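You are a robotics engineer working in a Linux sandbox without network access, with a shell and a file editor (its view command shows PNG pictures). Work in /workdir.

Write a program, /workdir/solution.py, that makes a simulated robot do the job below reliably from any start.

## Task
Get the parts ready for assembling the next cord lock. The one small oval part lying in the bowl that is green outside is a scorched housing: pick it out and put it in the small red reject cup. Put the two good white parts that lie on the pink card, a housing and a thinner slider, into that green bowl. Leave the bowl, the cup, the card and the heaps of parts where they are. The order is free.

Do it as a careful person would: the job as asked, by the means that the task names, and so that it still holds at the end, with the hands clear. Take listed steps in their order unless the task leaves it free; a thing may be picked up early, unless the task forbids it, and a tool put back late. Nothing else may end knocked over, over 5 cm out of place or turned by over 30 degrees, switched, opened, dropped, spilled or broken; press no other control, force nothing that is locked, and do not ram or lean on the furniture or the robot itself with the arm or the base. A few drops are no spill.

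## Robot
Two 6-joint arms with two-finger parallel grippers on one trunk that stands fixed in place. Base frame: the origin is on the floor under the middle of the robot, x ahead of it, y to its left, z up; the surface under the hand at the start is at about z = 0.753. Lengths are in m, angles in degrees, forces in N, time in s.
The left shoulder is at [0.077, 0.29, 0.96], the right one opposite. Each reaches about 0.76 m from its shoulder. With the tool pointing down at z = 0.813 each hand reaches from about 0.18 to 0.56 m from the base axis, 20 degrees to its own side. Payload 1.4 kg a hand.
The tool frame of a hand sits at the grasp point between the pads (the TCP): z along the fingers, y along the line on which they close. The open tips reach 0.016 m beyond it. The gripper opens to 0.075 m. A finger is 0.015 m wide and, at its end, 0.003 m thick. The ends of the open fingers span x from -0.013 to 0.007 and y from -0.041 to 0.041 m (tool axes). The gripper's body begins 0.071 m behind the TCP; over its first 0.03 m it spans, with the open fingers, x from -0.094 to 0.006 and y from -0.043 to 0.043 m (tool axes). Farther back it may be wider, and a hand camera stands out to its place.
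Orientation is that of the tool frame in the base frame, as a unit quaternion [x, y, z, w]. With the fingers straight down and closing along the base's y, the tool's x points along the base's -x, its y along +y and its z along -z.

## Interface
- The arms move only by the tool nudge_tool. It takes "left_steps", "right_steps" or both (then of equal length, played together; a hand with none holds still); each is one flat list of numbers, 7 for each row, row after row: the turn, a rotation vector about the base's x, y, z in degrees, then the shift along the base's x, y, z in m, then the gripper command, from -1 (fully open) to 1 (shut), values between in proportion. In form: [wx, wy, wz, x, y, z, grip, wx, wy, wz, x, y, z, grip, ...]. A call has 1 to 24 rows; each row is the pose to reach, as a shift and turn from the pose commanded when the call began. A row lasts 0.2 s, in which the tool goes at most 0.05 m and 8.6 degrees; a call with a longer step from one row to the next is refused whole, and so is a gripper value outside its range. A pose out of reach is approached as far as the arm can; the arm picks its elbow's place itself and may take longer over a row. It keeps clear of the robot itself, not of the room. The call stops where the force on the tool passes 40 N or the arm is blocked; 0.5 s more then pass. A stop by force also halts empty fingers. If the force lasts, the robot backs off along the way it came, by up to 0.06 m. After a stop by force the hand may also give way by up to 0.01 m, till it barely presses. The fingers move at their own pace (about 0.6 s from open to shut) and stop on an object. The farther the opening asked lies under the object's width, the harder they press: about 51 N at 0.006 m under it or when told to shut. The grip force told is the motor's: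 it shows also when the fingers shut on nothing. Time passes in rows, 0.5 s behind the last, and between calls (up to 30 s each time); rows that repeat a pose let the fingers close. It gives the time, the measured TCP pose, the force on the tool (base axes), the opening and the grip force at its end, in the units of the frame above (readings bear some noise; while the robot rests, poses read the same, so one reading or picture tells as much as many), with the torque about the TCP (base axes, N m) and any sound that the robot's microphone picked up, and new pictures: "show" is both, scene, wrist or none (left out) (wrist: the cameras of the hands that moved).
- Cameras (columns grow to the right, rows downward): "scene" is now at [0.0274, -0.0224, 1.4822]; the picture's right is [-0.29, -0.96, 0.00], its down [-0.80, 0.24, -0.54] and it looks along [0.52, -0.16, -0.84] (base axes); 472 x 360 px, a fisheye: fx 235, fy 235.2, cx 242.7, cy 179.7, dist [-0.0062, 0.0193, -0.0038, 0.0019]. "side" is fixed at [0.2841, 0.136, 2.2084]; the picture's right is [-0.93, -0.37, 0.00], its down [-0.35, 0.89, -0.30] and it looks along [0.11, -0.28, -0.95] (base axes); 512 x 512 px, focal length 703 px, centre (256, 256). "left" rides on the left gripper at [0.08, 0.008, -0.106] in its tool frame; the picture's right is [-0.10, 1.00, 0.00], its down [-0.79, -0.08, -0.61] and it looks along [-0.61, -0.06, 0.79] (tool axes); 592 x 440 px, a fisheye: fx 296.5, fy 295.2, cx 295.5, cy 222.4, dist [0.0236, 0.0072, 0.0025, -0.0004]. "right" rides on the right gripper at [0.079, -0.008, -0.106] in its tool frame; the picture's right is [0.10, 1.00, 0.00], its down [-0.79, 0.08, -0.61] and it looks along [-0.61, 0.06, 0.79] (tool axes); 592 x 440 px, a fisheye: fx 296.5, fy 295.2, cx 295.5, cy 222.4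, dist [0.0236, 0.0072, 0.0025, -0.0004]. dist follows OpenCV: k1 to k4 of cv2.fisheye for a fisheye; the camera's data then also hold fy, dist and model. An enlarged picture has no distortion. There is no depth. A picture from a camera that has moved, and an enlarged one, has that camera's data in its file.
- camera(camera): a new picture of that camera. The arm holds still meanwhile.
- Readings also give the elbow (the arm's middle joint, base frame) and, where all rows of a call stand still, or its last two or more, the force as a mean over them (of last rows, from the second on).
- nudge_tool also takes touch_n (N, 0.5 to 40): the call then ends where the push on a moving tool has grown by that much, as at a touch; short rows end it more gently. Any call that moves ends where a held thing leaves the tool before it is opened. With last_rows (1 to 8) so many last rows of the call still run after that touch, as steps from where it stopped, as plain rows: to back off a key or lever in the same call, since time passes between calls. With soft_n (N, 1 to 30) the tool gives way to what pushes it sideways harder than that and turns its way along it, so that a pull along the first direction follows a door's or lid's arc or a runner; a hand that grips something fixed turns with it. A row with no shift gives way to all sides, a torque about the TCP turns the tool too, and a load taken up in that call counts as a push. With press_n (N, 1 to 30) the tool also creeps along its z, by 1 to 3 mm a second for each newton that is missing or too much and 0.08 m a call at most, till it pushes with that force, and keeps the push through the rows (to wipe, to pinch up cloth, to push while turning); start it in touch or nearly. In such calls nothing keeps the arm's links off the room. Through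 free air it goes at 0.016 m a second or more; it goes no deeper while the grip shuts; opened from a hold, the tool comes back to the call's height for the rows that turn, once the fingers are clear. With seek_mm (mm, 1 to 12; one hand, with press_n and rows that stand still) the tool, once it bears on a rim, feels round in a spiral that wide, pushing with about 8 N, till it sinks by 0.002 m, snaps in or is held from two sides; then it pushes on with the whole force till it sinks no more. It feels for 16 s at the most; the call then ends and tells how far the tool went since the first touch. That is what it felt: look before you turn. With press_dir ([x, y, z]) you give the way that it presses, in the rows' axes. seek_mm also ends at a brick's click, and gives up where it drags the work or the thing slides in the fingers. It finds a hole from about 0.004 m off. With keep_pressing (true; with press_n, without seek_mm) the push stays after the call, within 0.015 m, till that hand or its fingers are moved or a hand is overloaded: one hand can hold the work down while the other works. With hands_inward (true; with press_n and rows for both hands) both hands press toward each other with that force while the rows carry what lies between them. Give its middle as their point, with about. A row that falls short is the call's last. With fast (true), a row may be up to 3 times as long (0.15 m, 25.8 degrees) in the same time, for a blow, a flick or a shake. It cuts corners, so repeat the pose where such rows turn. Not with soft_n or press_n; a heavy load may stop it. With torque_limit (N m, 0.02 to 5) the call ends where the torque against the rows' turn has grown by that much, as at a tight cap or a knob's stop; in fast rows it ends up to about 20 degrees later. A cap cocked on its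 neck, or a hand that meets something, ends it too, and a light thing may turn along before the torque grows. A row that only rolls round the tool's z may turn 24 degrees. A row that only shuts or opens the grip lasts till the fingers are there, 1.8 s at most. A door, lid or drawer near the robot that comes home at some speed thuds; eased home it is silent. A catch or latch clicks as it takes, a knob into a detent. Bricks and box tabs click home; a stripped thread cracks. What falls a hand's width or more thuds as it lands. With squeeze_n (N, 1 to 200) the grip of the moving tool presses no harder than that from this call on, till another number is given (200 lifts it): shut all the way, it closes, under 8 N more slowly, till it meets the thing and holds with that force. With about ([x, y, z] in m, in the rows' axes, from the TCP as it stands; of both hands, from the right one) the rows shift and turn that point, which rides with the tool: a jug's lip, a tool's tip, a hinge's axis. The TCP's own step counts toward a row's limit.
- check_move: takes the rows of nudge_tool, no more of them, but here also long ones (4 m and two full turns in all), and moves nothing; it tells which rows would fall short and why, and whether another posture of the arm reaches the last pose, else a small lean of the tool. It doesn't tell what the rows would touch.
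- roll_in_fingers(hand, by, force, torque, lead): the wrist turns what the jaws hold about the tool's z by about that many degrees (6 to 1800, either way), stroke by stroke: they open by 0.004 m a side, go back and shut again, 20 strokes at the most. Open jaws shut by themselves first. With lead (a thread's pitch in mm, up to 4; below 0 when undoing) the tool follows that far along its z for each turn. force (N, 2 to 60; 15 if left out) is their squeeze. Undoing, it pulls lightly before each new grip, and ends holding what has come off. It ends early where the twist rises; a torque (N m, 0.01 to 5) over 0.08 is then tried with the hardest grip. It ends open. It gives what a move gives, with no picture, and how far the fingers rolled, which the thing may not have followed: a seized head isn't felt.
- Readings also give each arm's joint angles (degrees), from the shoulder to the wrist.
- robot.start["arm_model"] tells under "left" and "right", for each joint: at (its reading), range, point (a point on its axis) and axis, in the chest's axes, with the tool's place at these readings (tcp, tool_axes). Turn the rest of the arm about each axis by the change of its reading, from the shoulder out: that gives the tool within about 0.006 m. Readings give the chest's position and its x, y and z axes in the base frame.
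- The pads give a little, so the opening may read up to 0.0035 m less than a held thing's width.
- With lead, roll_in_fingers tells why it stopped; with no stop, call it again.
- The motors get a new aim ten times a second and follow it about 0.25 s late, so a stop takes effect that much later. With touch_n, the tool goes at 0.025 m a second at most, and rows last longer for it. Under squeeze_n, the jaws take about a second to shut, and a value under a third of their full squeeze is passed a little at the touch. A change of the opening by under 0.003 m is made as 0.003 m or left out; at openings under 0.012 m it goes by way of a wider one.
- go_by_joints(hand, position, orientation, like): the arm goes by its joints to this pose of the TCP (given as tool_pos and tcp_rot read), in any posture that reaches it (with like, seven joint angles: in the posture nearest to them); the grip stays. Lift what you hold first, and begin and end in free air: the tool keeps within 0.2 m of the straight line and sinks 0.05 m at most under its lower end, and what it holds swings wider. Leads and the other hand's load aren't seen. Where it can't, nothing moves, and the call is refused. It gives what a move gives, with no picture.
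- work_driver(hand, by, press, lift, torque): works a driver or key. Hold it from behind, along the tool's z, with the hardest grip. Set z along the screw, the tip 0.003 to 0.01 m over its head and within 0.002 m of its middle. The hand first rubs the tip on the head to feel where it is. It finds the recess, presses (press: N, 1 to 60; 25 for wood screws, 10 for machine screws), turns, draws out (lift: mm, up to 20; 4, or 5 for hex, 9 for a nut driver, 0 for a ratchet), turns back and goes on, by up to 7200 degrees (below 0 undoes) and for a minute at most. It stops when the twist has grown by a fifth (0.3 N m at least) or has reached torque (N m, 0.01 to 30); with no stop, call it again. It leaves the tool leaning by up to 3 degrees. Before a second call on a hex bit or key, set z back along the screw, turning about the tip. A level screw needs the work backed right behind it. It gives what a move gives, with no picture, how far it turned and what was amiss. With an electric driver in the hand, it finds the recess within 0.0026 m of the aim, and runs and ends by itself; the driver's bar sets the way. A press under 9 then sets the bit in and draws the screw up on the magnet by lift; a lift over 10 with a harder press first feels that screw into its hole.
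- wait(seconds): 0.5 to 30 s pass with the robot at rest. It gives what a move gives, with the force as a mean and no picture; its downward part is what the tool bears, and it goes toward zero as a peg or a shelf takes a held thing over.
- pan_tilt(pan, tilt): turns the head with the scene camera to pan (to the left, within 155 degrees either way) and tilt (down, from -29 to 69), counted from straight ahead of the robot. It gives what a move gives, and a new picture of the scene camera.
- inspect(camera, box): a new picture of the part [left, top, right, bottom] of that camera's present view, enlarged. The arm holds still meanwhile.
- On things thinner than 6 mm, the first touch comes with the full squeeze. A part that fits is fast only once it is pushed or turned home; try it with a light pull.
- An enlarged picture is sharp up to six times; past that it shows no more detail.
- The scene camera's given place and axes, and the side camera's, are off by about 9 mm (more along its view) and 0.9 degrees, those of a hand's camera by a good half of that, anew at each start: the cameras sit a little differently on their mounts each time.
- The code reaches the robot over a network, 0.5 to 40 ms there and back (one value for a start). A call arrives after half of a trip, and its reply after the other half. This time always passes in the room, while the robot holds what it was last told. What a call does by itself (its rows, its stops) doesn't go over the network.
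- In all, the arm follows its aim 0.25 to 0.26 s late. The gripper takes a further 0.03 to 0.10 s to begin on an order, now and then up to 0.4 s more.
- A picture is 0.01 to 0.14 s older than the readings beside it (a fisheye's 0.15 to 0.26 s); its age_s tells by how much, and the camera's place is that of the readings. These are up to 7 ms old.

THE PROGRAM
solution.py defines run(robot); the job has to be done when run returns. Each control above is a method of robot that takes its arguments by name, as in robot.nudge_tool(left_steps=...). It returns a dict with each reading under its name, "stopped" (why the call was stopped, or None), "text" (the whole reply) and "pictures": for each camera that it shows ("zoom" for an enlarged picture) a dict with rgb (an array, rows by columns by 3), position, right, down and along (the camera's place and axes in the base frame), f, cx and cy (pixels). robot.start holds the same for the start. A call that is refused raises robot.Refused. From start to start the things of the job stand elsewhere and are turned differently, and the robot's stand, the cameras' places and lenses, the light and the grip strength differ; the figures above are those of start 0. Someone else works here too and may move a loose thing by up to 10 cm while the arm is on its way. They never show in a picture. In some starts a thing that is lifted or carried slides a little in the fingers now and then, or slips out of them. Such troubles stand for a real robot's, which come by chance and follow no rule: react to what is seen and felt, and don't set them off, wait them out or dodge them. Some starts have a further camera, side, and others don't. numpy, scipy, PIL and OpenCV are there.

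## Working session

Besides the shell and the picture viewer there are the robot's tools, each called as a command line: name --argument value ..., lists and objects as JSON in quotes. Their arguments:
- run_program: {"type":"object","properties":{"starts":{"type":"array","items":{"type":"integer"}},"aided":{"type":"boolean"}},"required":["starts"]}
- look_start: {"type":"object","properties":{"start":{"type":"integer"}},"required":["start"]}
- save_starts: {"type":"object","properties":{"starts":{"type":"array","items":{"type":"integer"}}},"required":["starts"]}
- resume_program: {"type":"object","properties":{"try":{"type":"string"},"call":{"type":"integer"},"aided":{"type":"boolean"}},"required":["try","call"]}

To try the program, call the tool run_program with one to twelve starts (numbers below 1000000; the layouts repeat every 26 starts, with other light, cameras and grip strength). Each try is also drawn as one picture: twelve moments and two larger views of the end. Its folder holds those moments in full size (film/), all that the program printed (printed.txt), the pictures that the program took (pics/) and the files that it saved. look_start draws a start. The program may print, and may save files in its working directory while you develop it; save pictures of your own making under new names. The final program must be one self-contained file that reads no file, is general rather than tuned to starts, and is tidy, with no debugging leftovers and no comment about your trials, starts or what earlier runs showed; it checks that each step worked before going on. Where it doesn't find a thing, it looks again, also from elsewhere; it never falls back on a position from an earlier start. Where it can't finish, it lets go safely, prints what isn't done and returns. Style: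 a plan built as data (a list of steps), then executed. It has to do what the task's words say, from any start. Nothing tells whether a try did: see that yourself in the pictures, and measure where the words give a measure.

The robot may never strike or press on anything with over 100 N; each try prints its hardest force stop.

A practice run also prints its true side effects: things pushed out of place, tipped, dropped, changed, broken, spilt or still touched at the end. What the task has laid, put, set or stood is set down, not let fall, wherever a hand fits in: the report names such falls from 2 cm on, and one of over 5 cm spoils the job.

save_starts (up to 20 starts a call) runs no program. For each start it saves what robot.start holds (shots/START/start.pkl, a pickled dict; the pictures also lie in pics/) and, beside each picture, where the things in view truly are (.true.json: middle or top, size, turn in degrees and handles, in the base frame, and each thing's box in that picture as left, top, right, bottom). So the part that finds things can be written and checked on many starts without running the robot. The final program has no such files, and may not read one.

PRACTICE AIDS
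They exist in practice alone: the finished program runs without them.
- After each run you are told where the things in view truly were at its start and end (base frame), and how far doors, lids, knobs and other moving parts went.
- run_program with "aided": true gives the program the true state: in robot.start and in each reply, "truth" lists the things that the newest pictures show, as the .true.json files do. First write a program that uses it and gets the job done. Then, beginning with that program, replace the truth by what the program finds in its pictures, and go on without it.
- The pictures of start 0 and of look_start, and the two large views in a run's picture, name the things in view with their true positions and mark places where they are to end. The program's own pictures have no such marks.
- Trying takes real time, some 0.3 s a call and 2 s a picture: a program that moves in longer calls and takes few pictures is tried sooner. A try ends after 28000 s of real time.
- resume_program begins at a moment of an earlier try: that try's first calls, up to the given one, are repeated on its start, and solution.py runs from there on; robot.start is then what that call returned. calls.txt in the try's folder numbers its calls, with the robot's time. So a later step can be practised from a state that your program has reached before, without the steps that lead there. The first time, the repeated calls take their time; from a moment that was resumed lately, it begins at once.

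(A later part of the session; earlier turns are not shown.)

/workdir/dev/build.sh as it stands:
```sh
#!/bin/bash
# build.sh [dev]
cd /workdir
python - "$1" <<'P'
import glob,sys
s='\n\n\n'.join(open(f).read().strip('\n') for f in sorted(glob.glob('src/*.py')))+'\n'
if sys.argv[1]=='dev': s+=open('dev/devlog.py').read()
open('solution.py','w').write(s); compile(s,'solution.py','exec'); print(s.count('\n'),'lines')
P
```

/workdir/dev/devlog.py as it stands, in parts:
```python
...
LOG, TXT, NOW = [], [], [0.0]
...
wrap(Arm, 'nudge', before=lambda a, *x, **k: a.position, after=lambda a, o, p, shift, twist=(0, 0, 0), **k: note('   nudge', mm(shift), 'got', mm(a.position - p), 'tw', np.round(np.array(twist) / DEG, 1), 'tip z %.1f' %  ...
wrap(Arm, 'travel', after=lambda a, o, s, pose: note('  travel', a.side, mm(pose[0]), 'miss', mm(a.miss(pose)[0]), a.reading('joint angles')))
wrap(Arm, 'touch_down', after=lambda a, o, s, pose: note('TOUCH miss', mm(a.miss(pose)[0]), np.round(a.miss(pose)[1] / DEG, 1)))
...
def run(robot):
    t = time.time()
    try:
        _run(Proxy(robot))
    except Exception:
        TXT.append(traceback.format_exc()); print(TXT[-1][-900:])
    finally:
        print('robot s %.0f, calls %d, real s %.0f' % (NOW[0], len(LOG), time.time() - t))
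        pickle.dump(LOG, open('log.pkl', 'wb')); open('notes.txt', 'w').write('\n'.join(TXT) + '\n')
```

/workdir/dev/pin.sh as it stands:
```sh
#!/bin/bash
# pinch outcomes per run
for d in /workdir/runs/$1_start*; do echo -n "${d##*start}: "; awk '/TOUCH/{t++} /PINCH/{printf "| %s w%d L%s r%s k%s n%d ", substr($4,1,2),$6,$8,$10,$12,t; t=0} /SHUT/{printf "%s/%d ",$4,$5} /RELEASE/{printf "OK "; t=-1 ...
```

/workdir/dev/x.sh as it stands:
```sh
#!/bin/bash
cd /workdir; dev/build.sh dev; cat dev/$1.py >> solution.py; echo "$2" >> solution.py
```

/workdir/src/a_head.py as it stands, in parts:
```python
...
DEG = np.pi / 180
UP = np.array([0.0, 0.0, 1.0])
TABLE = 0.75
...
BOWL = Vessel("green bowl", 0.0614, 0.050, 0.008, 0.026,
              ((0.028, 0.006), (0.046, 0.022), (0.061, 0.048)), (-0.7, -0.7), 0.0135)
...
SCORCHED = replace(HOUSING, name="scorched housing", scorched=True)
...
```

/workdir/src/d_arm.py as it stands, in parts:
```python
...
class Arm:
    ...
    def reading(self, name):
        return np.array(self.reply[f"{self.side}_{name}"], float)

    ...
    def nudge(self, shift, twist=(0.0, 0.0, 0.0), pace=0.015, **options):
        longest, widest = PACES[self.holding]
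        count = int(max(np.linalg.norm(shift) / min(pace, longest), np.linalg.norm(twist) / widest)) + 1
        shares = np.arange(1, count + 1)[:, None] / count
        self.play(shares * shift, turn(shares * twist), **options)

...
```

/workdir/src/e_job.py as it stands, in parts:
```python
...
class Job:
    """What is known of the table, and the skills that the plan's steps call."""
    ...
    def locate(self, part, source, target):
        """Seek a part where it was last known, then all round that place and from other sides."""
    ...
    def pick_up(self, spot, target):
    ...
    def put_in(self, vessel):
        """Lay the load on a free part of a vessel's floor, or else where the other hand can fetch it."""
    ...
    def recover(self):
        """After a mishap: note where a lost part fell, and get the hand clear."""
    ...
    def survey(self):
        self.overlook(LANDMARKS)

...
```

run_program --starts '[71,52,55,97,41,42,43,44]' --aided true

```text
start 71: the program ran to its end; ended at 45 s after 70 calls; force stops 0; side effects: reject housing is still touched; picture: runs/038_start71/film.png
truly, at the start (base frame, m): scorched cord lock housing middle [0.339, -0.269, 0.761], turned 45.0 degrees; reject cup middle [0.202, -0.214, 0.768], turned -8.0 degrees; cord lock housing middle [0.332, -0.417, 0.754], turned 45.0 degrees; weighing bowl middle [0.339, -0.269, 0.775], turned 45.0 degrees; cord lock slider middle [0.305, -0.446, 0.753], turned 45.0 degrees; cord lock housing middle [0.111, -0.978, 0.768], turned -35.0 degrees; cord lock housing middle [0.098, -0.955, 0.766], turned 163.0 degrees; cord lock housing middle [0.1, -0.942, 0.76], turned -147.0 degrees; cord lock housing middle [0.136, -0.953, 0.763], turned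 123.0 degrees; cord lock housing middle [0.12, -0.953, 0.769], turned 78.0 degrees; cord lock housing middle [0.138, -0.97, 0.767], turned 129.0 degrees; cord lock housing middle [0.115, -0.934, 0.765], turned 94.0 degrees; cord lock housing middle [0.074, -0.932, 0.759], turned -77.0 degrees; cord lock housing middle [0.074, -0.96, 0.766], turned -104.0 degrees; cord lock housing middle [0.14, -0.94, 0.77], turned -22.0 degrees; cord lock housing middle [0.13, -0.918, 0.76], turned -40.0 degrees
truly, at the end (base frame, m): scorched cord lock housing middle [0.192, -0.214, 0.834], turned -15.0 degrees; reject cup middle [0.202, -0.214, 0.768], turned -8.0 degrees; cord lock housing middle [0.332, -0.417, 0.754], turned 45.0 degrees; weighing bowl middle [0.339, -0.269, 0.775], turned 45.0 degrees; cord lock slider middle [0.305, -0.446, 0.753], turned 45.0 degrees; cord lock housing middle [0.111, -0.978, 0.768], turned -35.0 degrees; cord lock housing middle [0.098, -0.955, 0.766], turned 163.0 degrees; cord lock housing middle [0.1, -0.942, 0.76], turned -147.0 degrees; cord lock housing middle [0.136, -0.953, 0.763], turned 123.0 degrees; cord lock housing middle [0.12, -0.953, 0.769], turned 78.0 degrees; cord lock housing middle [0.138, -0.97, 0.767], turned 129.0 degrees; cord lock housing middle [0.115, -0.934, 0.765], turned 94.0 degrees; cord lock housing middle [0.074, -0.932, 0.759], turned -77.0 degrees; cord lock housing middle [0.074, -0.96, 0.766], turned -104.0 degrees; cord lock housing middle [0.14, -0.94, 0.77], turned -22.0 degrees; cord lock housing middle [0.13, -0.918, 0.76], turned -40.0 degrees
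Traceback (most recent call last):
  File "solution.py", line 1596, in run
    _run(Proxy(robot))
    ~~~~^^^^^^^^^^^^^^
  File "solution.py", line 1527, in run
    reason = carry_out(job, step)
  File "solution.py", line 1514, in carry_out
    step.action(job, *step.things)
    ~~~~~~~~~~~^^^^^^^^^^^^^^^^^^^
  File "solution.py", line 1469, in bring
    self.put_in(target)
    ~~~~~~~~~~~^^^^^^^^
  File "solution.py", line 1567, in g
    out = f(self, *a, **k)
  File "solution.py", line 1427, in put_in
    arm.travel(stance.pose(floor.xy, HOVER), 0.01)
    ~~~~~~~~~~^^^^^^^^^^^^^^^^^^^^^^^^^^^^^^^^^^^^
  File "solution.py", line 1571, in g
    if after: after(self, out, state, *a, **k)
              ~~~~~^^^^^^^^^^^^^^^^^^^^^^^^^^^
TypeError: <lambda>() takes 4 positional arguments but 5 were given

robot s 45, calls 34, real s 115

start 52: the program ran to its end; ended at 58 s after 50 calls; force stops 0; side effects: reject housing is still touched; picture: runs/038_start52/film.png
truly, at the start (base frame, m): scorched cord lock housing middle [0.43, 0.05, 0.761], turned 90.0 degrees; reject cup middle [0.309, -0.125, 0.768], turned 66.0 degrees; cord lock housing middle [0.53, -0.06, 0.754], turned 90.0 degrees; weighing bowl middle [0.43, 0.05, 0.775], turned 90.0 degrees; cord lock slider middle [0.531, -0.1, 0.753], turned 90.0 degrees; cord lock housing middle [0.77, -0.613, 0.768], turned 10.0 degrees; cord lock housing middle [0.745, -0.606, 0.766], turned -152.0 degrees; cord lock housing middle [0.737, -0.595, 0.76], turned -102.0 degrees; cord lock housing middle [0.77, -0.577, 0.763], turned 168.0 degrees; cord lock housing middle [0.759, -0.588, 0.769], turned 123.0 degrees; cord lock housing middle [0.783, -0.588, 0.767], turned 174.0 degrees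; cord lock housing middle [0.742, -0.579, 0.765], turned 139.0 degrees; cord lock housing middle [0.712, -0.606, 0.759], turned -32.0 degrees; cord lock housing middle [0.731, -0.626, 0.766], turned -59.0 degrees; cord lock housing middle [0.764, -0.565, 0.77], turned 23.0 degrees; cord lock housing middle [0.752, -0.536, 0.757], turned -139.0 degrees
truly, at the end (base frame, m): scorched cord lock housing middle [0.32, -0.113, 0.841], turned 89.0 degrees; reject cup middle [0.309, -0.125, 0.768], turned 66.0 degrees; cord lock housing middle [0.53, -0.06, 0.754], turned 90.0 degrees; weighing bowl middle [0.43, 0.05, 0.775], turned 90.0 degrees; cord lock slider middle [0.531, -0.1, 0.753], turned 90.0 degrees; cord lock housing middle [0.77, -0.613, 0.768], turned 10.0 degrees; cord lock housing middle [0.745, -0.606, 0.766], turned -152.0 degrees; cord lock housing middle [0.737, -0.595, 0.76], turned -102.0 degrees; cord lock housing middle [0.77, -0.577, 0.763], turned 168.0 degrees; cord lock housing middle [0.759, -0.588, 0.769], turned 123.0 degrees; cord lock housing middle [0.783, -0.588, 0.767], turned 174.0 degrees; cord lock housing middle [0.742, -0.579, 0.765], turned 139.0 degrees; cord lock housing middle [0.712, -0.606, 0.759], turned -32.0 degrees; cord lock housing middle [0.731, -0.626, 0.766], turned -59.0 degrees; cord lock housing middle [0.764, -0.565, 0.77], turned 23.0 degrees; cord lock housing middle [0.752, -0.536, 0.757], turned -139.0 degrees
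Traceback (most recent call last):
  File "solution.py", line 1596, in run
    _run(Proxy(robot))
    ~~~~^^^^^^^^^^^^^^
  File "solution.py", line 1527, in run
    reason = carry_out(job, step)
  File "solution.py", line 1514, in carry_out
    step.action(job, *step.things)
    ~~~~~~~~~~~^^^^^^^^^^^^^^^^^^^
  File "solution.py", line 1469, in bring
    self.put_in(target)
    ~~~~~~~~~~~^^^^^^^^
  File "solution.py", line 1567, in g
    out = f(self, *a, **k)
  File "solution.py", line 1427, in put_in
    arm.travel(stance.pose(floor.xy, HOVER), 0.01)
    ~~~~~~~~~~^^^^^^^^^^^^^^^^^^^^^^^^^^^^^^^^^^^^
  File "solution.py", line 1571, in g
    if after: after(self, out, state, *a, **k)
              ~~~~~^^^^^^^^^^^^^^^^^^^^^^^^^^^
TypeError: <lambda>() takes 4 positional arguments but 5 were given

robot s 58, calls 41, real s 132

start 55: the program ran to its end; ended at 65 s after 53 calls; force stops 0; side effects: reject housing is still touched; picture: runs/038_start55/film.png
truly, at the start (base frame, m): scorched cord lock housing middle [0.43, 0.05, 0.761], turned 90.0 degrees; reject cup middle [0.425, -0.214, 0.768], turned -155.0 degrees; cord lock housing middle [0.53, -0.06, 0.754], turned 90.0 degrees; weighing bowl middle [0.43, 0.05, 0.775], turned 90.0 degrees; cord lock slider middle [0.531, -0.1, 0.753], turned 90.0 degrees; cord lock housing middle [0.77, -0.613, 0.768], turned 10.0 degrees; cord lock housing middle [0.744, -0.606, 0.766], turned -152.0 degrees; cord lock housing middle [0.77, -0.577, 0.763], turned 168.0 degrees; cord lock housing middle [0.759, -0.589, 0.769], turned 123.0 degrees; cord lock housing middle [0.783, -0.588, 0.767], turned 174.0 degrees; cord lock housing middle [0.742, -0.579, 0.765], turned 139.0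 degrees; cord lock housing middle [0.712, -0.607, 0.759], turned -32.0 degrees; cord lock housing middle [0.731, -0.627, 0.766], turned -59.0 degrees; cord lock housing middle [0.764, -0.565, 0.77], turned 23.0 degrees; cord lock housing middle [0.752, -0.536, 0.757], turned -139.0 degrees; cord lock housing middle [0.741, -0.557, 0.76], turned 6.0 degrees
truly, at the end (base frame, m): scorched cord lock housing middle [0.421, -0.197, 0.842], turned 27.0 degrees; reject cup middle [0.425, -0.214, 0.768], turned -155.0 degrees; cord lock housing middle [0.53, -0.06, 0.754], turned 90.0 degrees; weighing bowl middle [0.43, 0.05, 0.775], turned 90.0 degrees; cord lock slider middle [0.531, -0.1, 0.753], turned 90.0 degrees; cord lock housing middle [0.731, -0.571, 0.753], turned 145.0 degrees; cord lock housing middle [0.77, -0.613, 0.768], turned 10.0 degrees; cord lock housing middle [0.744, -0.606, 0.766], turned -152.0 degrees; cord lock housing middle [0.77, -0.577, 0.763], turned 168.0 degrees; cord lock housing middle [0.758, -0.572, 0.757], turned -7.0 degrees; cord lock housing middle [0.759, -0.589, 0.769], turned 123.0 degrees; cord lock housing middle [0.783, -0.588, 0.767], turned 174.0 degrees; cord lock housing middle [0.742, -0.579, 0.765], turned 139.0 degrees; cord lock housing middle [0.712, -0.607, 0.759], turned -32.0 degrees; cord lock housing middle [0.731, -0.627, 0.766], turned -59.0 degrees; cord lock housing middle [0.764, -0.565, 0.77], turned 23.0 degrees
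Traceback (most recent call last):
  File "solution.py", line 1596, in run
    _run(Proxy(robot))
    ~~~~^^^^^^^^^^^^^^
  File "solution.py", line 1527, in run
    reason = carry_out(job, step)
  File "solution.py", line 1514, in carry_out
    step.action(job, *step.things)
    ~~~~~~~~~~~^^^^^^^^^^^^^^^^^^^
  File "solution.py", line 1469, in bring
    self.put_in(target)
    ~~~~~~~~~~~^^^^^^^^
  File "solution.py", line 1567, in g
    out = f(self, *a, **k)
  File "solution.py", line 1427, in put_in
    arm.travel(stance.pose(floor.xy, HOVER), 0.01)
    ~~~~~~~~~~^^^^^^^^^^^^^^^^^^^^^^^^^^^^^^^^^^^^
  File "solution.py", line 1571, in g
    if after: after(self, out, state, *a, **k)
              ~~~~~^^^^^^^^^^^^^^^^^^^^^^^^^^^
TypeError: <lambda>() takes 4 positional arguments but 5 were given

robot s 65, calls 46, real s 152

start 97: the program ran to its end; ended at 48 s after 75 calls; force stops 0; side effects: reject housing is still touched; picture: runs/038_start97/film.png
truly, at the start (base frame, m): scorched cord lock housing middle [0.339, -0.269, 0.761], turned 45.0 degrees; reject cup middle [0.202, -0.214, 0.768], turned -8.0 degrees; cord lock housing middle [0.332, -0.417, 0.754], turned 45.0 degrees; weighing bowl middle [0.339, -0.269, 0.775], turned 45.0 degrees; cord lock slider middle [0.305, -0.446, 0.753], turned 45.0 degrees; cord lock housing middle [0.112, -0.92, 0.753], turned 100.0 degrees; cord lock housing middle [0.111, -0.978, 0.768], turned -35.0 degrees; cord lock housing middle [0.098, -0.955, 0.766], turned 163.0 degrees; cord lock housing middle [0.1, -0.942, 0.76], turned -147.0 degrees; cord lock housing middle [0.136, -0.953, 0.763], turned 123.0 degrees; cord lock housing middle [0.12, -0.953, 0.769], turned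 78.0 degrees; cord lock housing middle [0.138, -0.97, 0.767], turned 129.0 degrees; cord lock housing middle [0.115, -0.934, 0.765], turned 94.0 degrees; cord lock housing middle [0.074, -0.932, 0.759], turned -77.0 degrees; cord lock housing middle [0.074, -0.96, 0.766], turned -104.0 degrees; cord lock housing middle [0.14, -0.94, 0.77], turned -22.0 degrees
truly, at the end (base frame, m): scorched cord lock housing middle [0.195, -0.217, 0.835], turned 9.0 degrees; reject cup middle [0.202, -0.214, 0.768], turned -8.0 degrees; cord lock housing middle [0.332, -0.417, 0.754], turned 45.0 degrees; weighing bowl middle [0.339, -0.269, 0.775], turned 45.0 degrees; cord lock slider middle [0.305, -0.446, 0.753], turned 45.0 degrees; cord lock housing middle [0.111, -0.978, 0.768], turned -35.0 degrees; cord lock housing middle [0.098, -0.955, 0.766], turned 163.0 degrees; cord lock housing middle [0.1, -0.942, 0.76], turned -147.0 degrees; cord lock housing middle [0.136, -0.953, 0.763], turned 123.0 degrees; cord lock housing middle [0.12, -0.953, 0.769], turned 78.0 degrees; cord lock housing middle [0.138, -0.97, 0.767], turned 129.0 degrees; cord lock housing middle [0.115, -0.934, 0.765], turned 94.0 degrees; cord lock housing middle [0.074, -0.932, 0.759], turned -77.0 degrees; cord lock housing middle [0.074, -0.96, 0.766], turned -104.0 degrees; cord lock housing middle [0.14, -0.94, 0.77], turned -22.0 degrees; cord lock housing middle [0.13, -0.918, 0.76], turned -40.0 degrees
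Traceback (most recent call last):
  File "solution.py", line 1596, in run
    _run(Proxy(robot))
    ~~~~^^^^^^^^^^^^^^
  File "solution.py", line 1527, in run
    reason = carry_out(job, step)
  File "solution.py", line 1514, in carry_out
    step.action(job, *step.things)
    ~~~~~~~~~~~^^^^^^^^^^^^^^^^^^^
  File "solution.py", line 1469, in bring
    self.put_in(target)
    ~~~~~~~~~~~^^^^^^^^
  File "solution.py", line 1567, in g
    out = f(self, *a, **k)
  File "solution.py", line 1427, in put_in
    arm.travel(stance.pose(floor.xy, HOVER), 0.01)
    ~~~~~~~~~~^^^^^^^^^^^^^^^^^^^^^^^^^^^^^^^^^^^^
  File "solution.py", line 1571, in g
    if after: after(self, out, state, *a, **k)
              ~~~~~^^^^^^^^^^^^^^^^^^^^^^^^^^^
TypeError: <lambda>() takes 4 positional arguments but 5 were given

robot s 48, calls 37, real s 130

start 41: the program ran to its end; ended at 46 s after 40 calls; force stops 0; side effects: reject housing is still touched; picture: runs/038_start41/film.png
truly, at the start (base frame, m): scorched cord lock housing middle [0.43, 0.05, 0.761], turned 90.0 degrees; reject cup middle [0.309, -0.111, 0.768], turned 94.0 degrees; cord lock housing middle [0.53, -0.06, 0.754], turned 90.0 degrees; weighing bowl middle [0.43, 0.05, 0.775], turned 90.0 degrees; cord lock slider middle [0.531, -0.1, 0.753], turned 90.0 degrees; cord lock housing middle [0.77, -0.613, 0.768], turned 10.0 degrees; cord lock housing middle [0.745, -0.606, 0.766], turned -152.0 degrees; cord lock housing middle [0.77, -0.577, 0.763], turned 168.0 degrees; cord lock housing middle [0.759, -0.588, 0.769], turned 123.0 degrees; cord lock housing middle [0.783, -0.588, 0.767], turned 174.0 degrees; cord lock housing middle [0.742, -0.579, 0.765], turned 139.0 degrees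; cord lock housing middle [0.712, -0.606, 0.759], turned -32.0 degrees; cord lock housing middle [0.731, -0.626, 0.766], turned -59.0 degrees; cord lock housing middle [0.764, -0.565, 0.77], turned 23.0 degrees; cord lock housing middle [0.752, -0.536, 0.757], turned -139.0 degrees; cord lock housing middle [0.742, -0.557, 0.76], turned 6.0 degrees
truly, at the end (base frame, m): scorched cord lock housing middle [0.294, -0.121, 0.833], turned 85.0 degrees; reject cup middle [0.309, -0.111, 0.768], turned 94.0 degrees; cord lock housing middle [0.53, -0.06, 0.754], turned 90.0 degrees; weighing bowl middle [0.43, 0.05, 0.775], turned 90.0 degrees; cord lock slider middle [0.531, -0.1, 0.753], turned 90.0 degrees; cord lock housing middle [0.77, -0.613, 0.768], turned 10.0 degrees; cord lock housing middle [0.745, -0.606, 0.766], turned -152.0 degrees; cord lock housing middle [0.77, -0.577, 0.763], turned 168.0 degrees; cord lock housing middle [0.759, -0.588, 0.769], turned 123.0 degrees; cord lock housing middle [0.783, -0.588, 0.767], turned 174.0 degrees; cord lock housing middle [0.742, -0.579, 0.765], turned 139.0 degrees; cord lock housing middle [0.712, -0.606, 0.759], turned -32.0 degrees; cord lock housing middle [0.731, -0.626, 0.766], turned -59.0 degrees; cord lock housing middle [0.764, -0.565, 0.77], turned 23.0 degrees; cord lock housing middle [0.752, -0.536, 0.757], turned -139.0 degrees; cord lock housing middle [0.742, -0.557, 0.76], turned 6.0 degrees
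Traceback (most recent call last):
  File "solution.py", line 1596, in run
    _run(Proxy(robot))
    ~~~~^^^^^^^^^^^^^^
  File "solution.py", line 1527, in run
    reason = carry_out(job, step)
  File "solution.py", line 1514, in carry_out
    step.action(job, *step.things)
    ~~~~~~~~~~~^^^^^^^^^^^^^^^^^^^
  File "solution.py", line 1469, in bring
    self.put_in(target)
    ~~~~~~~~~~~^^^^^^^^
  File "solution.py", line 1567, in g
    out = f(self, *a, **k)
  File "solution.py", line 1427, in put_in
    arm.travel(stance.pose(floor.xy, HOVER), 0.01)
    ~~~~~~~~~~^^^^^^^^^^^^^^^^^^^^^^^^^^^^^^^^^^^^
  File "solution.py", line 1571, in g
    if after: after(self, out, state, *a, **k)
              ~~~~~^^^^^^^^^^^^^^^^^^^^^^^^^^^
TypeError: <lambda>() takes 4 positional arguments but 5 were given

robot s 46, calls 33, real s 106

start 42: the program ran to its end; ended at 46 s after 40 calls; force stops 0; side effects: reject housing is still touched; picture: runs/038_start42/film.png
truly, at the start (base frame, m): scorched cord lock housing middle [0.43, 0.05, 0.761], turned 90.0 degrees; reject cup middle [0.414, -0.087, 0.768], turned -38.0 degrees; cord lock housing middle [0.53, -0.06, 0.754], turned 90.0 degrees; weighing bowl middle [0.43, 0.05, 0.775], turned 90.0 degrees; cord lock slider middle [0.531, -0.1, 0.753], turned 90.0 degrees; cord lock housing middle [0.77, -0.613, 0.768], turned 10.0 degrees; cord lock housing middle [0.745, -0.606, 0.766], turned -152.0 degrees; cord lock housing middle [0.77, -0.577, 0.763], turned 168.0 degrees; cord lock housing middle [0.759, -0.588, 0.769], turned 123.0 degrees; cord lock housing middle [0.783, -0.588, 0.767], turned 174.0 degrees; cord lock housing middle [0.742, -0.579, 0.765], turned 139.0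 degrees; cord lock housing middle [0.712, -0.606, 0.759], turned -32.0 degrees; cord lock housing middle [0.731, -0.626, 0.766], turned -59.0 degrees; cord lock housing middle [0.764, -0.565, 0.77], turned 23.0 degrees; cord lock housing middle [0.752, -0.536, 0.757], turned -139.0 degrees; cord lock housing middle [0.742, -0.557, 0.76], turned 6.0 degrees
truly, at the end (base frame, m): scorched cord lock housing middle [0.421, -0.089, 0.841], turned 42.0 degrees; reject cup middle [0.414, -0.087, 0.768], turned -38.0 degrees; cord lock housing middle [0.53, -0.06, 0.754], turned 90.0 degrees; weighing bowl middle [0.43, 0.05, 0.775], turned 90.0 degrees; cord lock slider middle [0.531, -0.1, 0.753], turned 90.0 degrees; cord lock housing middle [0.77, -0.613, 0.768], turned 10.0 degrees; cord lock housing middle [0.745, -0.606, 0.766], turned -152.0 degrees; cord lock housing middle [0.77, -0.577, 0.763], turned 168.0 degrees; cord lock housing middle [0.759, -0.588, 0.769], turned 123.0 degrees; cord lock housing middle [0.783, -0.588, 0.767], turned 174.0 degrees; cord lock housing middle [0.742, -0.579, 0.765], turned 139.0 degrees; cord lock housing middle [0.712, -0.606, 0.759], turned -32.0 degrees; cord lock housing middle [0.731, -0.626, 0.766], turned -59.0 degrees; cord lock housing middle [0.764, -0.565, 0.77], turned 23.0 degrees; cord lock housing middle [0.752, -0.536, 0.757], turned -139.0 degrees; cord lock housing middle [0.742, -0.557, 0.76], turned 6.0 degrees
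Traceback (most recent call last):
  File "solution.py", line 1596, in run
    _run(Proxy(robot))
    ~~~~^^^^^^^^^^^^^^
  File "solution.py", line 1527, in run
    reason = carry_out(job, step)
  File "solution.py", line 1514, in carry_out
    step.action(job, *step.things)
    ~~~~~~~~~~~^^^^^^^^^^^^^^^^^^^
  File "solution.py", line 1469, in bring
    self.put_in(target)
    ~~~~~~~~~~~^^^^^^^^
  File "solution.py", line 1567, in g
    out = f(self, *a, **k)
  File "solution.py", line 1427, in put_in
    arm.travel(stance.pose(floor.xy, HOVER), 0.01)
    ~~~~~~~~~~^^^^^^^^^^^^^^^^^^^^^^^^^^^^^^^^^^^^
  File "solution.py", line 1571, in g
    if after: after(self, out, state, *a, **k)
              ~~~~~^^^^^^^^^^^^^^^^^^^^^^^^^^^
TypeError: <lambda>() takes 4 positional arguments but 5 were given

robot s 46, calls 33, real s 112

start 43: the program ran to its end; ended at 48 s after 43 calls; force stops 0; side effects: reject housing is still touched; picture: runs/038_start43/film.png
truly, at the start (base frame, m): scorched cord lock housing middle [0.43, 0.05, 0.761], turned 90.0 degrees; reject cup middle [0.438, -0.142, 0.768], turned -65.0 degrees; cord lock housing middle [0.53, -0.06, 0.754], turned 90.0 degrees; weighing bowl middle [0.43, 0.05, 0.775], turned 90.0 degrees; cord lock slider middle [0.531, -0.1, 0.753], turned 90.0 degrees; cord lock housing middle [0.77, -0.613, 0.768], turned 10.0 degrees; cord lock housing middle [0.745, -0.606, 0.766], turned -152.0 degrees; cord lock housing middle [0.77, -0.577, 0.763], turned 168.0 degrees; cord lock housing middle [0.759, -0.588, 0.769], turned 123.0 degrees; cord lock housing middle [0.783, -0.588, 0.767], turned 174.0 degrees; cord lock housing middle [0.742, -0.579, 0.765], turned 139.0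 degrees; cord lock housing middle [0.712, -0.606, 0.759], turned -32.0 degrees; cord lock housing middle [0.731, -0.626, 0.766], turned -59.0 degrees; cord lock housing middle [0.764, -0.565, 0.77], turned 23.0 degrees; cord lock housing middle [0.752, -0.536, 0.757], turned -139.0 degrees; cord lock housing middle [0.742, -0.557, 0.76], turned 6.0 degrees
truly, at the end (base frame, m): scorched cord lock housing middle [0.442, -0.143, 0.838], turned 39.0 degrees; reject cup middle [0.438, -0.142, 0.768], turned -65.0 degrees; cord lock housing middle [0.53, -0.06, 0.754], turned 90.0 degrees; weighing bowl middle [0.43, 0.05, 0.775], turned 90.0 degrees; cord lock slider middle [0.531, -0.1, 0.753], turned 90.0 degrees; cord lock housing middle [0.77, -0.613, 0.768], turned 10.0 degrees; cord lock housing middle [0.745, -0.606, 0.766], turned -152.0 degrees; cord lock housing middle [0.77, -0.577, 0.763], turned 168.0 degrees; cord lock housing middle [0.759, -0.588, 0.769], turned 123.0 degrees; cord lock housing middle [0.783, -0.588, 0.767], turned 174.0 degrees; cord lock housing middle [0.742, -0.579, 0.765], turned 139.0 degrees; cord lock housing middle [0.712, -0.606, 0.759], turned -32.0 degrees; cord lock housing middle [0.731, -0.626, 0.766], turned -59.0 degrees; cord lock housing middle [0.764, -0.565, 0.77], turned 23.0 degrees; cord lock housing middle [0.752, -0.536, 0.757], turned -139.0 degrees; cord lock housing middle [0.742, -0.557, 0.76], turned 6.0 degrees
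Traceback (most recent call last):
  File "solution.py", line 1596, in run
    _run(Proxy(robot))
    ~~~~^^^^^^^^^^^^^^
  File "solution.py", line 1527, in run
    reason = carry_out(job, step)
  File "solution.py", line 1514, in carry_out
    step.action(job, *step.things)
    ~~~~~~~~~~~^^^^^^^^^^^^^^^^^^^
  File "solution.py", line 1469, in bring
    self.put_in(target)
    ~~~~~~~~~~~^^^^^^^^
  File "solution.py", line 1567, in g
    out = f(self, *a, **k)
  File "solution.py", line 1427, in put_in
    arm.travel(stance.pose(floor.xy, HOVER), 0.01)
    ~~~~~~~~~~^^^^^^^^^^^^^^^^^^^^^^^^^^^^^^^^^^^^
  File "solution.py", line 1571, in g
    if after: after(self, out, state, *a, **k)
              ~~~~~^^^^^^^^^^^^^^^^^^^^^^^^^^^
TypeError: <lambda>() takes 4 positional arguments but 5 were given

robot s 48, calls 35, real s 111

start 44: the program ran to its end; ended at 46 s after 40 calls; force stops 0; side effects: reject housing is still touched; picture: runs/038_start44/film.png
truly, at the start (base frame, m): scorched cord lock housing middle [0.43, 0.05, 0.761], turned 90.0 degrees; reject cup middle [0.304, -0.1, 0.768], turned -115.0 degrees; cord lock housing middle [0.53, -0.06, 0.754], turned 90.0 degrees; weighing bowl middle [0.43, 0.05, 0.775], turned 90.0 degrees; cord lock slider middle [0.531, -0.1, 0.753], turned 90.0 degrees; cord lock housing middle [0.77, -0.613, 0.768], turned 10.0 degrees; cord lock housing middle [0.745, -0.606, 0.766], turned -152.0 degrees; cord lock housing middle [0.759, -0.588, 0.769], turned 123.0 degrees; cord lock housing middle [0.783, -0.588, 0.767], turned 174.0 degrees; cord lock housing middle [0.742, -0.579, 0.765], turned 139.0 degrees; cord lock housing middle [0.712, -0.606, 0.759], turned -32.0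 degrees; cord lock housing middle [0.731, -0.626, 0.766], turned -59.0 degrees; cord lock housing middle [0.764, -0.565, 0.77], turned 23.0 degrees; cord lock housing middle [0.752, -0.536, 0.757], turned -139.0 degrees; cord lock housing middle [0.742, -0.557, 0.76], turned 6.0 degrees; cord lock housing middle [0.725, -0.614, 0.768], turned 114.0 degrees
truly, at the end (base frame, m): scorched cord lock housing middle [0.303, -0.116, 0.829], turned 86.0 degrees; reject cup middle [0.304, -0.1, 0.768], turned -115.0 degrees; cord lock housing middle [0.53, -0.06, 0.754], turned 90.0 degrees; weighing bowl middle [0.43, 0.05, 0.775], turned 90.0 degrees; cord lock slider middle [0.531, -0.1, 0.753], turned 90.0 degrees; cord lock housing middle [0.77, -0.613, 0.768], turned 10.0 degrees; cord lock housing middle [0.745, -0.606, 0.766], turned -152.0 degrees; cord lock housing middle [0.759, -0.588, 0.769], turned 123.0 degrees; cord lock housing middle [0.783, -0.588, 0.767], turned 174.0 degrees; cord lock housing middle [0.742, -0.579, 0.765], turned 139.0 degrees; cord lock housing middle [0.712, -0.606, 0.759], turned -32.0 degrees; cord lock housing middle [0.764, -0.565, 0.77], turned 23.0 degrees; cord lock housing middle [0.752, -0.536, 0.757], turned -139.0 degrees; cord lock housing middle [0.742, -0.557, 0.76], turned 6.0 degrees; cord lock housing middle [0.725, -0.614, 0.768], turned 114.0 degrees; cord lock housing middle [0.759, -0.532, 0.763], turned -93.0 degrees
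Traceback (most recent call last):
  File "solution.py", line 1596, in run
    _run(Proxy(robot))
    ~~~~^^^^^^^^^^^^^^
  File "solution.py", line 1527, in run
    reason = carry_out(job, step)
  File "solution.py", line 1514, in carry_out
    step.action(job, *step.things)
    ~~~~~~~~~~~^^^^^^^^^^^^^^^^^^^
  File "solution.py", line 1469, in bring
    self.put_in(target)
    ~~~~~~~~~~~^^^^^^^^
  File "solution.py", line 1567, in g
    out = f(self, *a, **k)
  File "solution.py", line 1427, in put_in
    arm.travel(stance.pose(floor.xy, HOVER), 0.01)
    ~~~~~~~~~~^^^^^^^^^^^^^^^^^^^^^^^^^^^^^^^^^^^^
  File "solution.py", line 1571, in g
    if after: after(self, out, state, *a, **k)
              ~~~~~^^^^^^^^^^^^^^^^^^^^^^^^^^^
TypeError: <lambda>() takes 4 positional arguments but 5 were given

robot s 46, calls 33, real s 97
```

```bash
cd /workdir && sed -i "s/wrap(Arm, 'travel', after=lambda a, o, s, pose:/wrap(Arm, 'travel', after=lambda a, o, s, pose, *x:/; s/print(TXT\[-1\]\[-900:\])/print(TXT[-1][-350:])/" dev/devlog.py && dev/build.sh dev
```

```text
1601 lines
```

run_program --starts '[71,55]' --aided true

```text
start 71: the program ran to its end; ended at 167 s after 198 calls; force stops 0; side effects: none; picture: runs/039_start71/film.png
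truly, at the start (base frame, m): scorched cord lock housing middle [0.339, -0.269, 0.761], turned 45.0 degrees; reject cup middle [0.202, -0.214, 0.768], turned -8.0 degrees; cord lock housing middle [0.332, -0.417, 0.754], turned 45.0 degrees; weighing bowl middle [0.339, -0.269, 0.775], turned 45.0 degrees; cord lock slider middle [0.305, -0.446, 0.753], turned 45.0 degrees; cord lock housing middle [0.111, -0.978, 0.768], turned -35.0 degrees; cord lock housing middle [0.098, -0.955, 0.766], turned 163.0 degrees; cord lock housing middle [0.1, -0.942, 0.76], turned -147.0 degrees; cord lock housing middle [0.136, -0.953, 0.763], turned 123.0 degrees; cord lock housing middle [0.12, -0.953, 0.769], turned 78.0 degrees; cord lock housing middle [0.138, -0.97, 0.767], turned 129.0 degrees; cord lock housing middle [0.115, -0.934, 0.765], turned 94.0 degrees; cord lock housing middle [0.074, -0.932, 0.759], turned -77.0 degrees; cord lock housing middle [0.074, -0.96, 0.766], turned -104.0 degrees; cord lock housing middle [0.14, -0.94, 0.77], turned -22.0 degrees; cord lock housing middle [0.13, -0.918, 0.76], turned -40.0 degrees
truly, at the end (base frame, m): scorched cord lock housing middle [0.189, -0.199, 0.761], turned 74.0 degrees; reject cup middle [0.202, -0.214, 0.768], turned -8.0 degrees; cord lock housing middle [0.338, -0.275, 0.761], turned 32.0 degrees; weighing bowl middle [0.339, -0.269, 0.775], turned 45.0 degrees; cord lock slider middle [0.329, -0.259, 0.76], turned 36.0 degrees; cord lock housing middle [0.112, -0.92, 0.753], turned 100.0 degrees; cord lock housing middle [0.111, -0.978, 0.768], turned -35.0 degrees; cord lock housing middle [0.098, -0.955, 0.766], turned 163.0 degrees; cord lock housing middle [0.1, -0.942, 0.76], turned -147.0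 degrees; cord lock housing middle [0.136, -0.953, 0.763], turned 123.0 degrees; cord lock housing middle [0.12, -0.953, 0.769], turned 78.0 degrees; cord lock housing middle [0.138, -0.97, 0.767], turned 129.0 degrees; cord lock housing middle [0.115, -0.934, 0.765], turned 94.0 degrees; cord lock housing middle [0.074, -0.932, 0.759], turned -77.0 degrees; cord lock housing middle [0.074, -0.96, 0.766], turned -104.0 degrees; cord lock housing middle [0.14, -0.94, 0.77], turned -22.0 degrees
Looking again: the right arm stopped: stopped in row 9 (right hand): the held thing left the tool; the commanded pose is now the measured one.
Done.
robot s 167, calls 120, real s 448

start 55: the program ran to its end; ended at 187 s after 185 calls; force stops 0; side effects: none; picture: runs/039_start55/film.png
truly, at the start (base frame, m): scorched cord lock housing middle [0.43, 0.05, 0.761], turned 90.0 degrees; reject cup middle [0.425, -0.214, 0.768], turned -155.0 degrees; cord lock housing middle [0.53, -0.06, 0.754], turned 90.0 degrees; weighing bowl middle [0.43, 0.05, 0.775], turned 90.0 degrees; cord lock slider middle [0.531, -0.1, 0.753], turned 90.0 degrees; cord lock housing middle [0.77, -0.613, 0.768], turned 10.0 degrees; cord lock housing middle [0.744, -0.606, 0.766], turned -152.0 degrees; cord lock housing middle [0.77, -0.577, 0.763], turned 168.0 degrees; cord lock housing middle [0.759, -0.589, 0.769], turned 123.0 degrees; cord lock housing middle [0.783, -0.588, 0.767], turned 174.0 degrees; cord lock housing middle [0.742, -0.579, 0.765], turned 139.0 degrees; cord lock housing middle [0.712, -0.607, 0.759], turned -32.0 degrees; cord lock housing middle [0.731, -0.627, 0.766], turned -59.0 degrees; cord lock housing middle [0.764, -0.565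, 0.77], turned 23.0 degrees; cord lock housing middle [0.752, -0.536, 0.757], turned -139.0 degrees; cord lock housing middle [0.741, -0.557, 0.76], turned 6.0 degrees
truly, at the end (base frame, m): scorched cord lock housing middle [0.429, -0.232, 0.761], turned 106.0 degrees; reject cup middle [0.424, -0.215, 0.768], turned -156.0 degrees; cord lock housing middle [0.419, 0.051, 0.761], turned 87.0 degrees; weighing bowl middle [0.43, 0.05, 0.775], turned 90.0 degrees; cord lock slider middle [0.444, 0.047, 0.76], turned 96.0 degrees; cord lock housing middle [0.77, -0.613, 0.768], turned 10.0 degrees; cord lock housing middle [0.744, -0.606, 0.766], turned -152.0 degrees; cord lock housing middle [0.77, -0.577, 0.763], turned 168.0 degrees; cord lock housing middle [0.759, -0.589, 0.769], turned 123.0 degrees; cord lock housing middle [0.783, -0.588, 0.767], turned 174.0 degrees; cord lock housing middle [0.742, -0.579, 0.765], turned 139.0 degrees; cord lock housing middle [0.712, -0.607, 0.759], turned -32.0 degrees; cord lock housing middle [0.731, -0.627, 0.766], turned -59.0 degrees; cord lock housing middle [0.764, -0.565, 0.77], turned 23.0 degrees; cord lock housing middle [0.752, -0.536, 0.757], turned -139.0 degrees; cord lock housing middle [0.741, -0.557, 0.76], turned 6.0 degrees
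Done.
robot s 187, calls 135, real s 501
```

```bash
cd /workdir && dev/pin.sh 039; grep -v "check " runs/039_start71/notes.txt | sed -n '/PINCH scor/,/-- locate/p' | cut -c1-170; grep -v "check " runs/039_start71/notes.txt | grep -B10 -A8 '!!' | cut -c1-170; echo; grep -v "check " runs/039_start55/notes.txt | sed -n '/PINCH slid/,/-- locate/p' | cut -c1-170
```

```text
55: 15.8/6 | sc w16 L15 r-2.1 k-1 n1 OK 16.4/6 | go w16 L25 r1.1 k1 n1 OK 22.0/6 | sl w22 L15 r-0.4 k0 n1 OK 
71: 16.7/4 | sc w16 L0 r4.1 k0 n1 !play@39 16.2/6 | go w16 L0 r3.6 k0 n1 OK 22.1/6 | sl w22 L0 r5.2 k0 n1 OK 
 32  42.1 PINCH scor w 16.9 lean 0 rel 4.1 skew 0
 33  44.9    nudge [ 0.   0.  95.1] got [-11.5  -2.4  84.2] tw [0. 0. 0.] tip z 91.7 F [ 0.5  1.  -1.4] op 16.7
 33  44.9 -- put_in
 34  49.0   travel right [ 190.9 -208.6  845.3] miss [-3.   1.  -3.4] [ 21.9  -6.5   0.  143.4  44.8  86.9  34.6]
 35  49.0 look right tilt [-2.4  1.5] shift [ 0.   0.1 -0.5]  cup[ 199.4 -206.1] card[ 302.7 -435.9]
 36  49.0 parts [ 199.4 -206.1] 0.028 | 
 37  53.2   travel right [ 187.8 -206.9  845.3] miss [ 2.2 -0.6 -0.2] [ 26.6  -6.    0.  143.2  44.8  86.7  23.6]
 38  53.2 look right tilt [-2.5  1.2] shift [0.  0.1 0.6] card[ 303.  -436.1]
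 38  53.2 -- visit
 39  56.2 !! play the right arm stopped: stopped in row 9 (right hand): the held thing left the tool; the commanded pose is now the measured one
 39  56.2 -- recover
 41  59.6    nudge [0. 0. 0.] got [ 0.1 -0.1  0. ] tw [0. 0. 0.] tip z 123.5 F [-0.3 -0.5  0.4] op 28.0
 41  59.6 -- locate
 32  42.1 track scorched@[ 338.1 -265.6] 46 bowl 1.21 from heel [4.4 0.2]
 32  42.1 PINCH scor w 16.9 lean 0 rel 4.1 skew 0
 33  44.9    nudge [ 0.   0.  95.1] got [-11.5  -2.4  84.2] tw [0. 0. 0.] tip z 91.7 F [ 0.5  1.  -1.4] op 16.7
 33  44.9 -- put_in
 34  49.0   travel right [ 190.9 -208.6  845.3] miss [-3.   1.  -3.4] [ 21.9  -6.5   0.  143.4  44.8  86.9  34.6]
 35  49.0 look right tilt [-2.4  1.5] shift [ 0.   0.1 -0.5]  cup[ 199.4 -206.1] card[ 302.7 -435.9]
 36  49.0 parts [ 199.4 -206.1] 0.028 | 
 37  53.2   travel right [ 187.8 -206.9  845.3] miss [ 2.2 -0.6 -0.2] [ 26.6  -6.    0.  143.2  44.8  86.7  23.6]
 38  53.2 look right tilt [-2.5  1.2] shift [0.  0.1 0.6] card[ 303.  -436.1]
 38  53.2 -- visit
 39  56.2 !! play the right arm stopped: stopped in row 9 (right hand): the held thing left the tool; the commanded pose is now the measured one
 39  56.2 -- recover
 41  59.6    nudge [0. 0. 0.] got [ 0.1 -0.1  0. ] tw [0. 0. 0.] tip z 123.5 F [-0.3 -0.5  0.4] op 28.0
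 41  59.6 -- locate
 42  61.0    nudge [ 1.6  1.2 16.4] got [ 0.1  0.3 13.9] tw [-0.3 -0.6 -0. ] tip z 137.4 F [-0.2 -1.2 -1.4] op 28.0
 42  61.0   travel right [ 202.1 -202.8  906. ] miss [1.5 0.9 2.5] [ 33.1 -12.1   0.  132.8  57.3  88.3  -1.4]
 43  61.0 look right tilt [-2.4  1. ] shift [0.  0.1 0.6] bowl[ 337.8 -258.3]  cup[ 200.2 -205.1] card[ 304.4 -435.2]
 44  61.0 parts [ 200.4 -203.9] 0.06 | scorched@[ 186.3 -190.1] 75  cup 1.49 | earlier @[ 200.2 -218. ] 2  cup 1.38
 44  61.0 -- locate

113 156.0 PINCH slid w 22.6 lean 15 rel -0.4 skew 0
114 159.0    nudge [  0.    0.  100.8] got [-13.2  -5.7  65.3] tw [0. 0. 0.] tip z 68.6 F [ 1.8  0.  -1.1] op 22.0
115 160.3    nudge [ 0.   0.  19.2] got [ 0.6  0.4 22.9] tw [0. 0. 0.] tip z 91.5 F [-0.6  0.5 -1.8] op 22.0
115 160.3 -- put_in
116 163.3   travel right [452.   50.  847.5] miss [-1.3  0.7 -1.6] [ 43.4  55.    0.   54.   54.4 106.   43.1]
117 163.3 look right tilt [-0.4 -1.9] shift [-0.1 -0.2  0.4] bowl[435.  47.] card[ 529.4 -105.5]
118 163.3 parts [435.  47.] 0.028 | good hou@[424.4  48. ] 85 bowl 1.86
119 165.8    nudge [ -5.5  -2.7 -22.3] got [ -4.1  -3.9 -22.5] tw [ 0.1 -0.1 -0.2] tip z 57.8 F [5.7 5.5 0.6] op 22.0
119 165.8 RELEASE right yaw -2 lean 25 op 31 off [13.5 -0.5] cost 1.3
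120 167.2    nudge [ -1.4   1.2 -29.8] got [  2.3   4.1 -13.4] tw [-0.1  0.1  0.3] tip z 44.2 F [ 0.6 -1.   1.6] op 22.0
121 168.5    nudge [ -3.7  -2.9 -16.4] got [ -4.8  -3.2 -18.3] tw [-1.2  1.3  0.1] tip z 26.1 F [-1.8 -3.8  0.7] op 22.0
122 169.8    nudge [ 1.1  0.3 -6. ] got [-0.4 -0.5 -6.7] tw [ 0.2 -0.1  0.1] tip z 19.3 F [-2.  -1.3  1.3] op 22.0
123 171.2    nudge [ 1.5  0.8 -6. ] got [ 3.1  2.6 -5.5] tw [ 0.5 -0.3  0.2] tip z 13.8 F [ 0.3 -0.6  1.5] op 22.0
124 172.5    nudge [-1.6 -1.8 -6. ] got [-0.3 -0.9 -4.4] tw [-0.4  0.5 -0.1] tip z 9.4 F [-4.1 -5.6  0.4] op 22.0
125 173.8    nudge [-1.6 -1.5 -6. ] got [ 0.  -0.1 -0.3] tw [-0.5  0.5  0. ] tip z 9.2 F [-3.9 -4.8  3.3] op 22.0
126 175.1    nudge [0. 0. 5.] got [ 0.  -0.1  0.2] tw [0. 0. 0.] tip z 9.4 F [-3.9 -4.7  1.2] op 22.0
126 175.1 TOUCH miss [-1.3 -0.7 -1.4] [-0.2  0.4 -0. ]
127 176.5    nudge [0. 0. 0.] got [ 0.  -0.1 -0.6] tw [0. 0. 0.] tip z 8.7 F [0.  1.2 3.5] op 30.8
128 179.0    nudge [ 0.   0.  94.1] got [-6.6 -6.5 74.2] tw [0. 0. 0.] tip z 82.5 F [ 1.7  1.  -3. ] op 31.0
128 179.0 -- locate
```

```bash
cd /workdir && cat > dev/x_firm.py <<'E'


def _run(robot):
    global SQUEEZE
    job = Job(robot); job.survey(); job.placed = set()
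    for k in range(CYCLES):
        SQUEEZE = (3.0, 15.0)[k % 2]
        out = [f'sq{SQUEEZE:.0f}']; t0 = NOW[0]
        try:
            job.pick_up(job.locate(SCORCHED, BOWL, BOWL), BOWL)
            arm = job.arm; job.arms = [arm]; t0 = NOW[0] - 4
            rep = lambda: out.append('%.1f/%.0f' % (arm.opening * 1000, arm.reading('gripper_force')))
            rep(); arm.nudge(np.array([0, -0.03, 0]), pace=0.02)
            for leg in range(6):
                s = (-1) ** leg
                arm.nudge(np.array([0, 0.06 * s, 0.0]), UP * 25 * DEG * s, pace=0.02); rep()
            job.put_in(BOWL); out.append('ok %.0fs' % (NOW[0] - t0))
        except Mishap as e:
            out.append('LOST z%.0f %.0fs' % ((job.arm.tip_height - TABLE) * 1000, NOW[0] - t0) if 'left the' in str(e) else str(e)[-30:]); job.recover()
        job.failed.clear()
        print(*out)
E
dev/x.sh x_firm "CYCLES = 10"
```

```text
1601 lines
```

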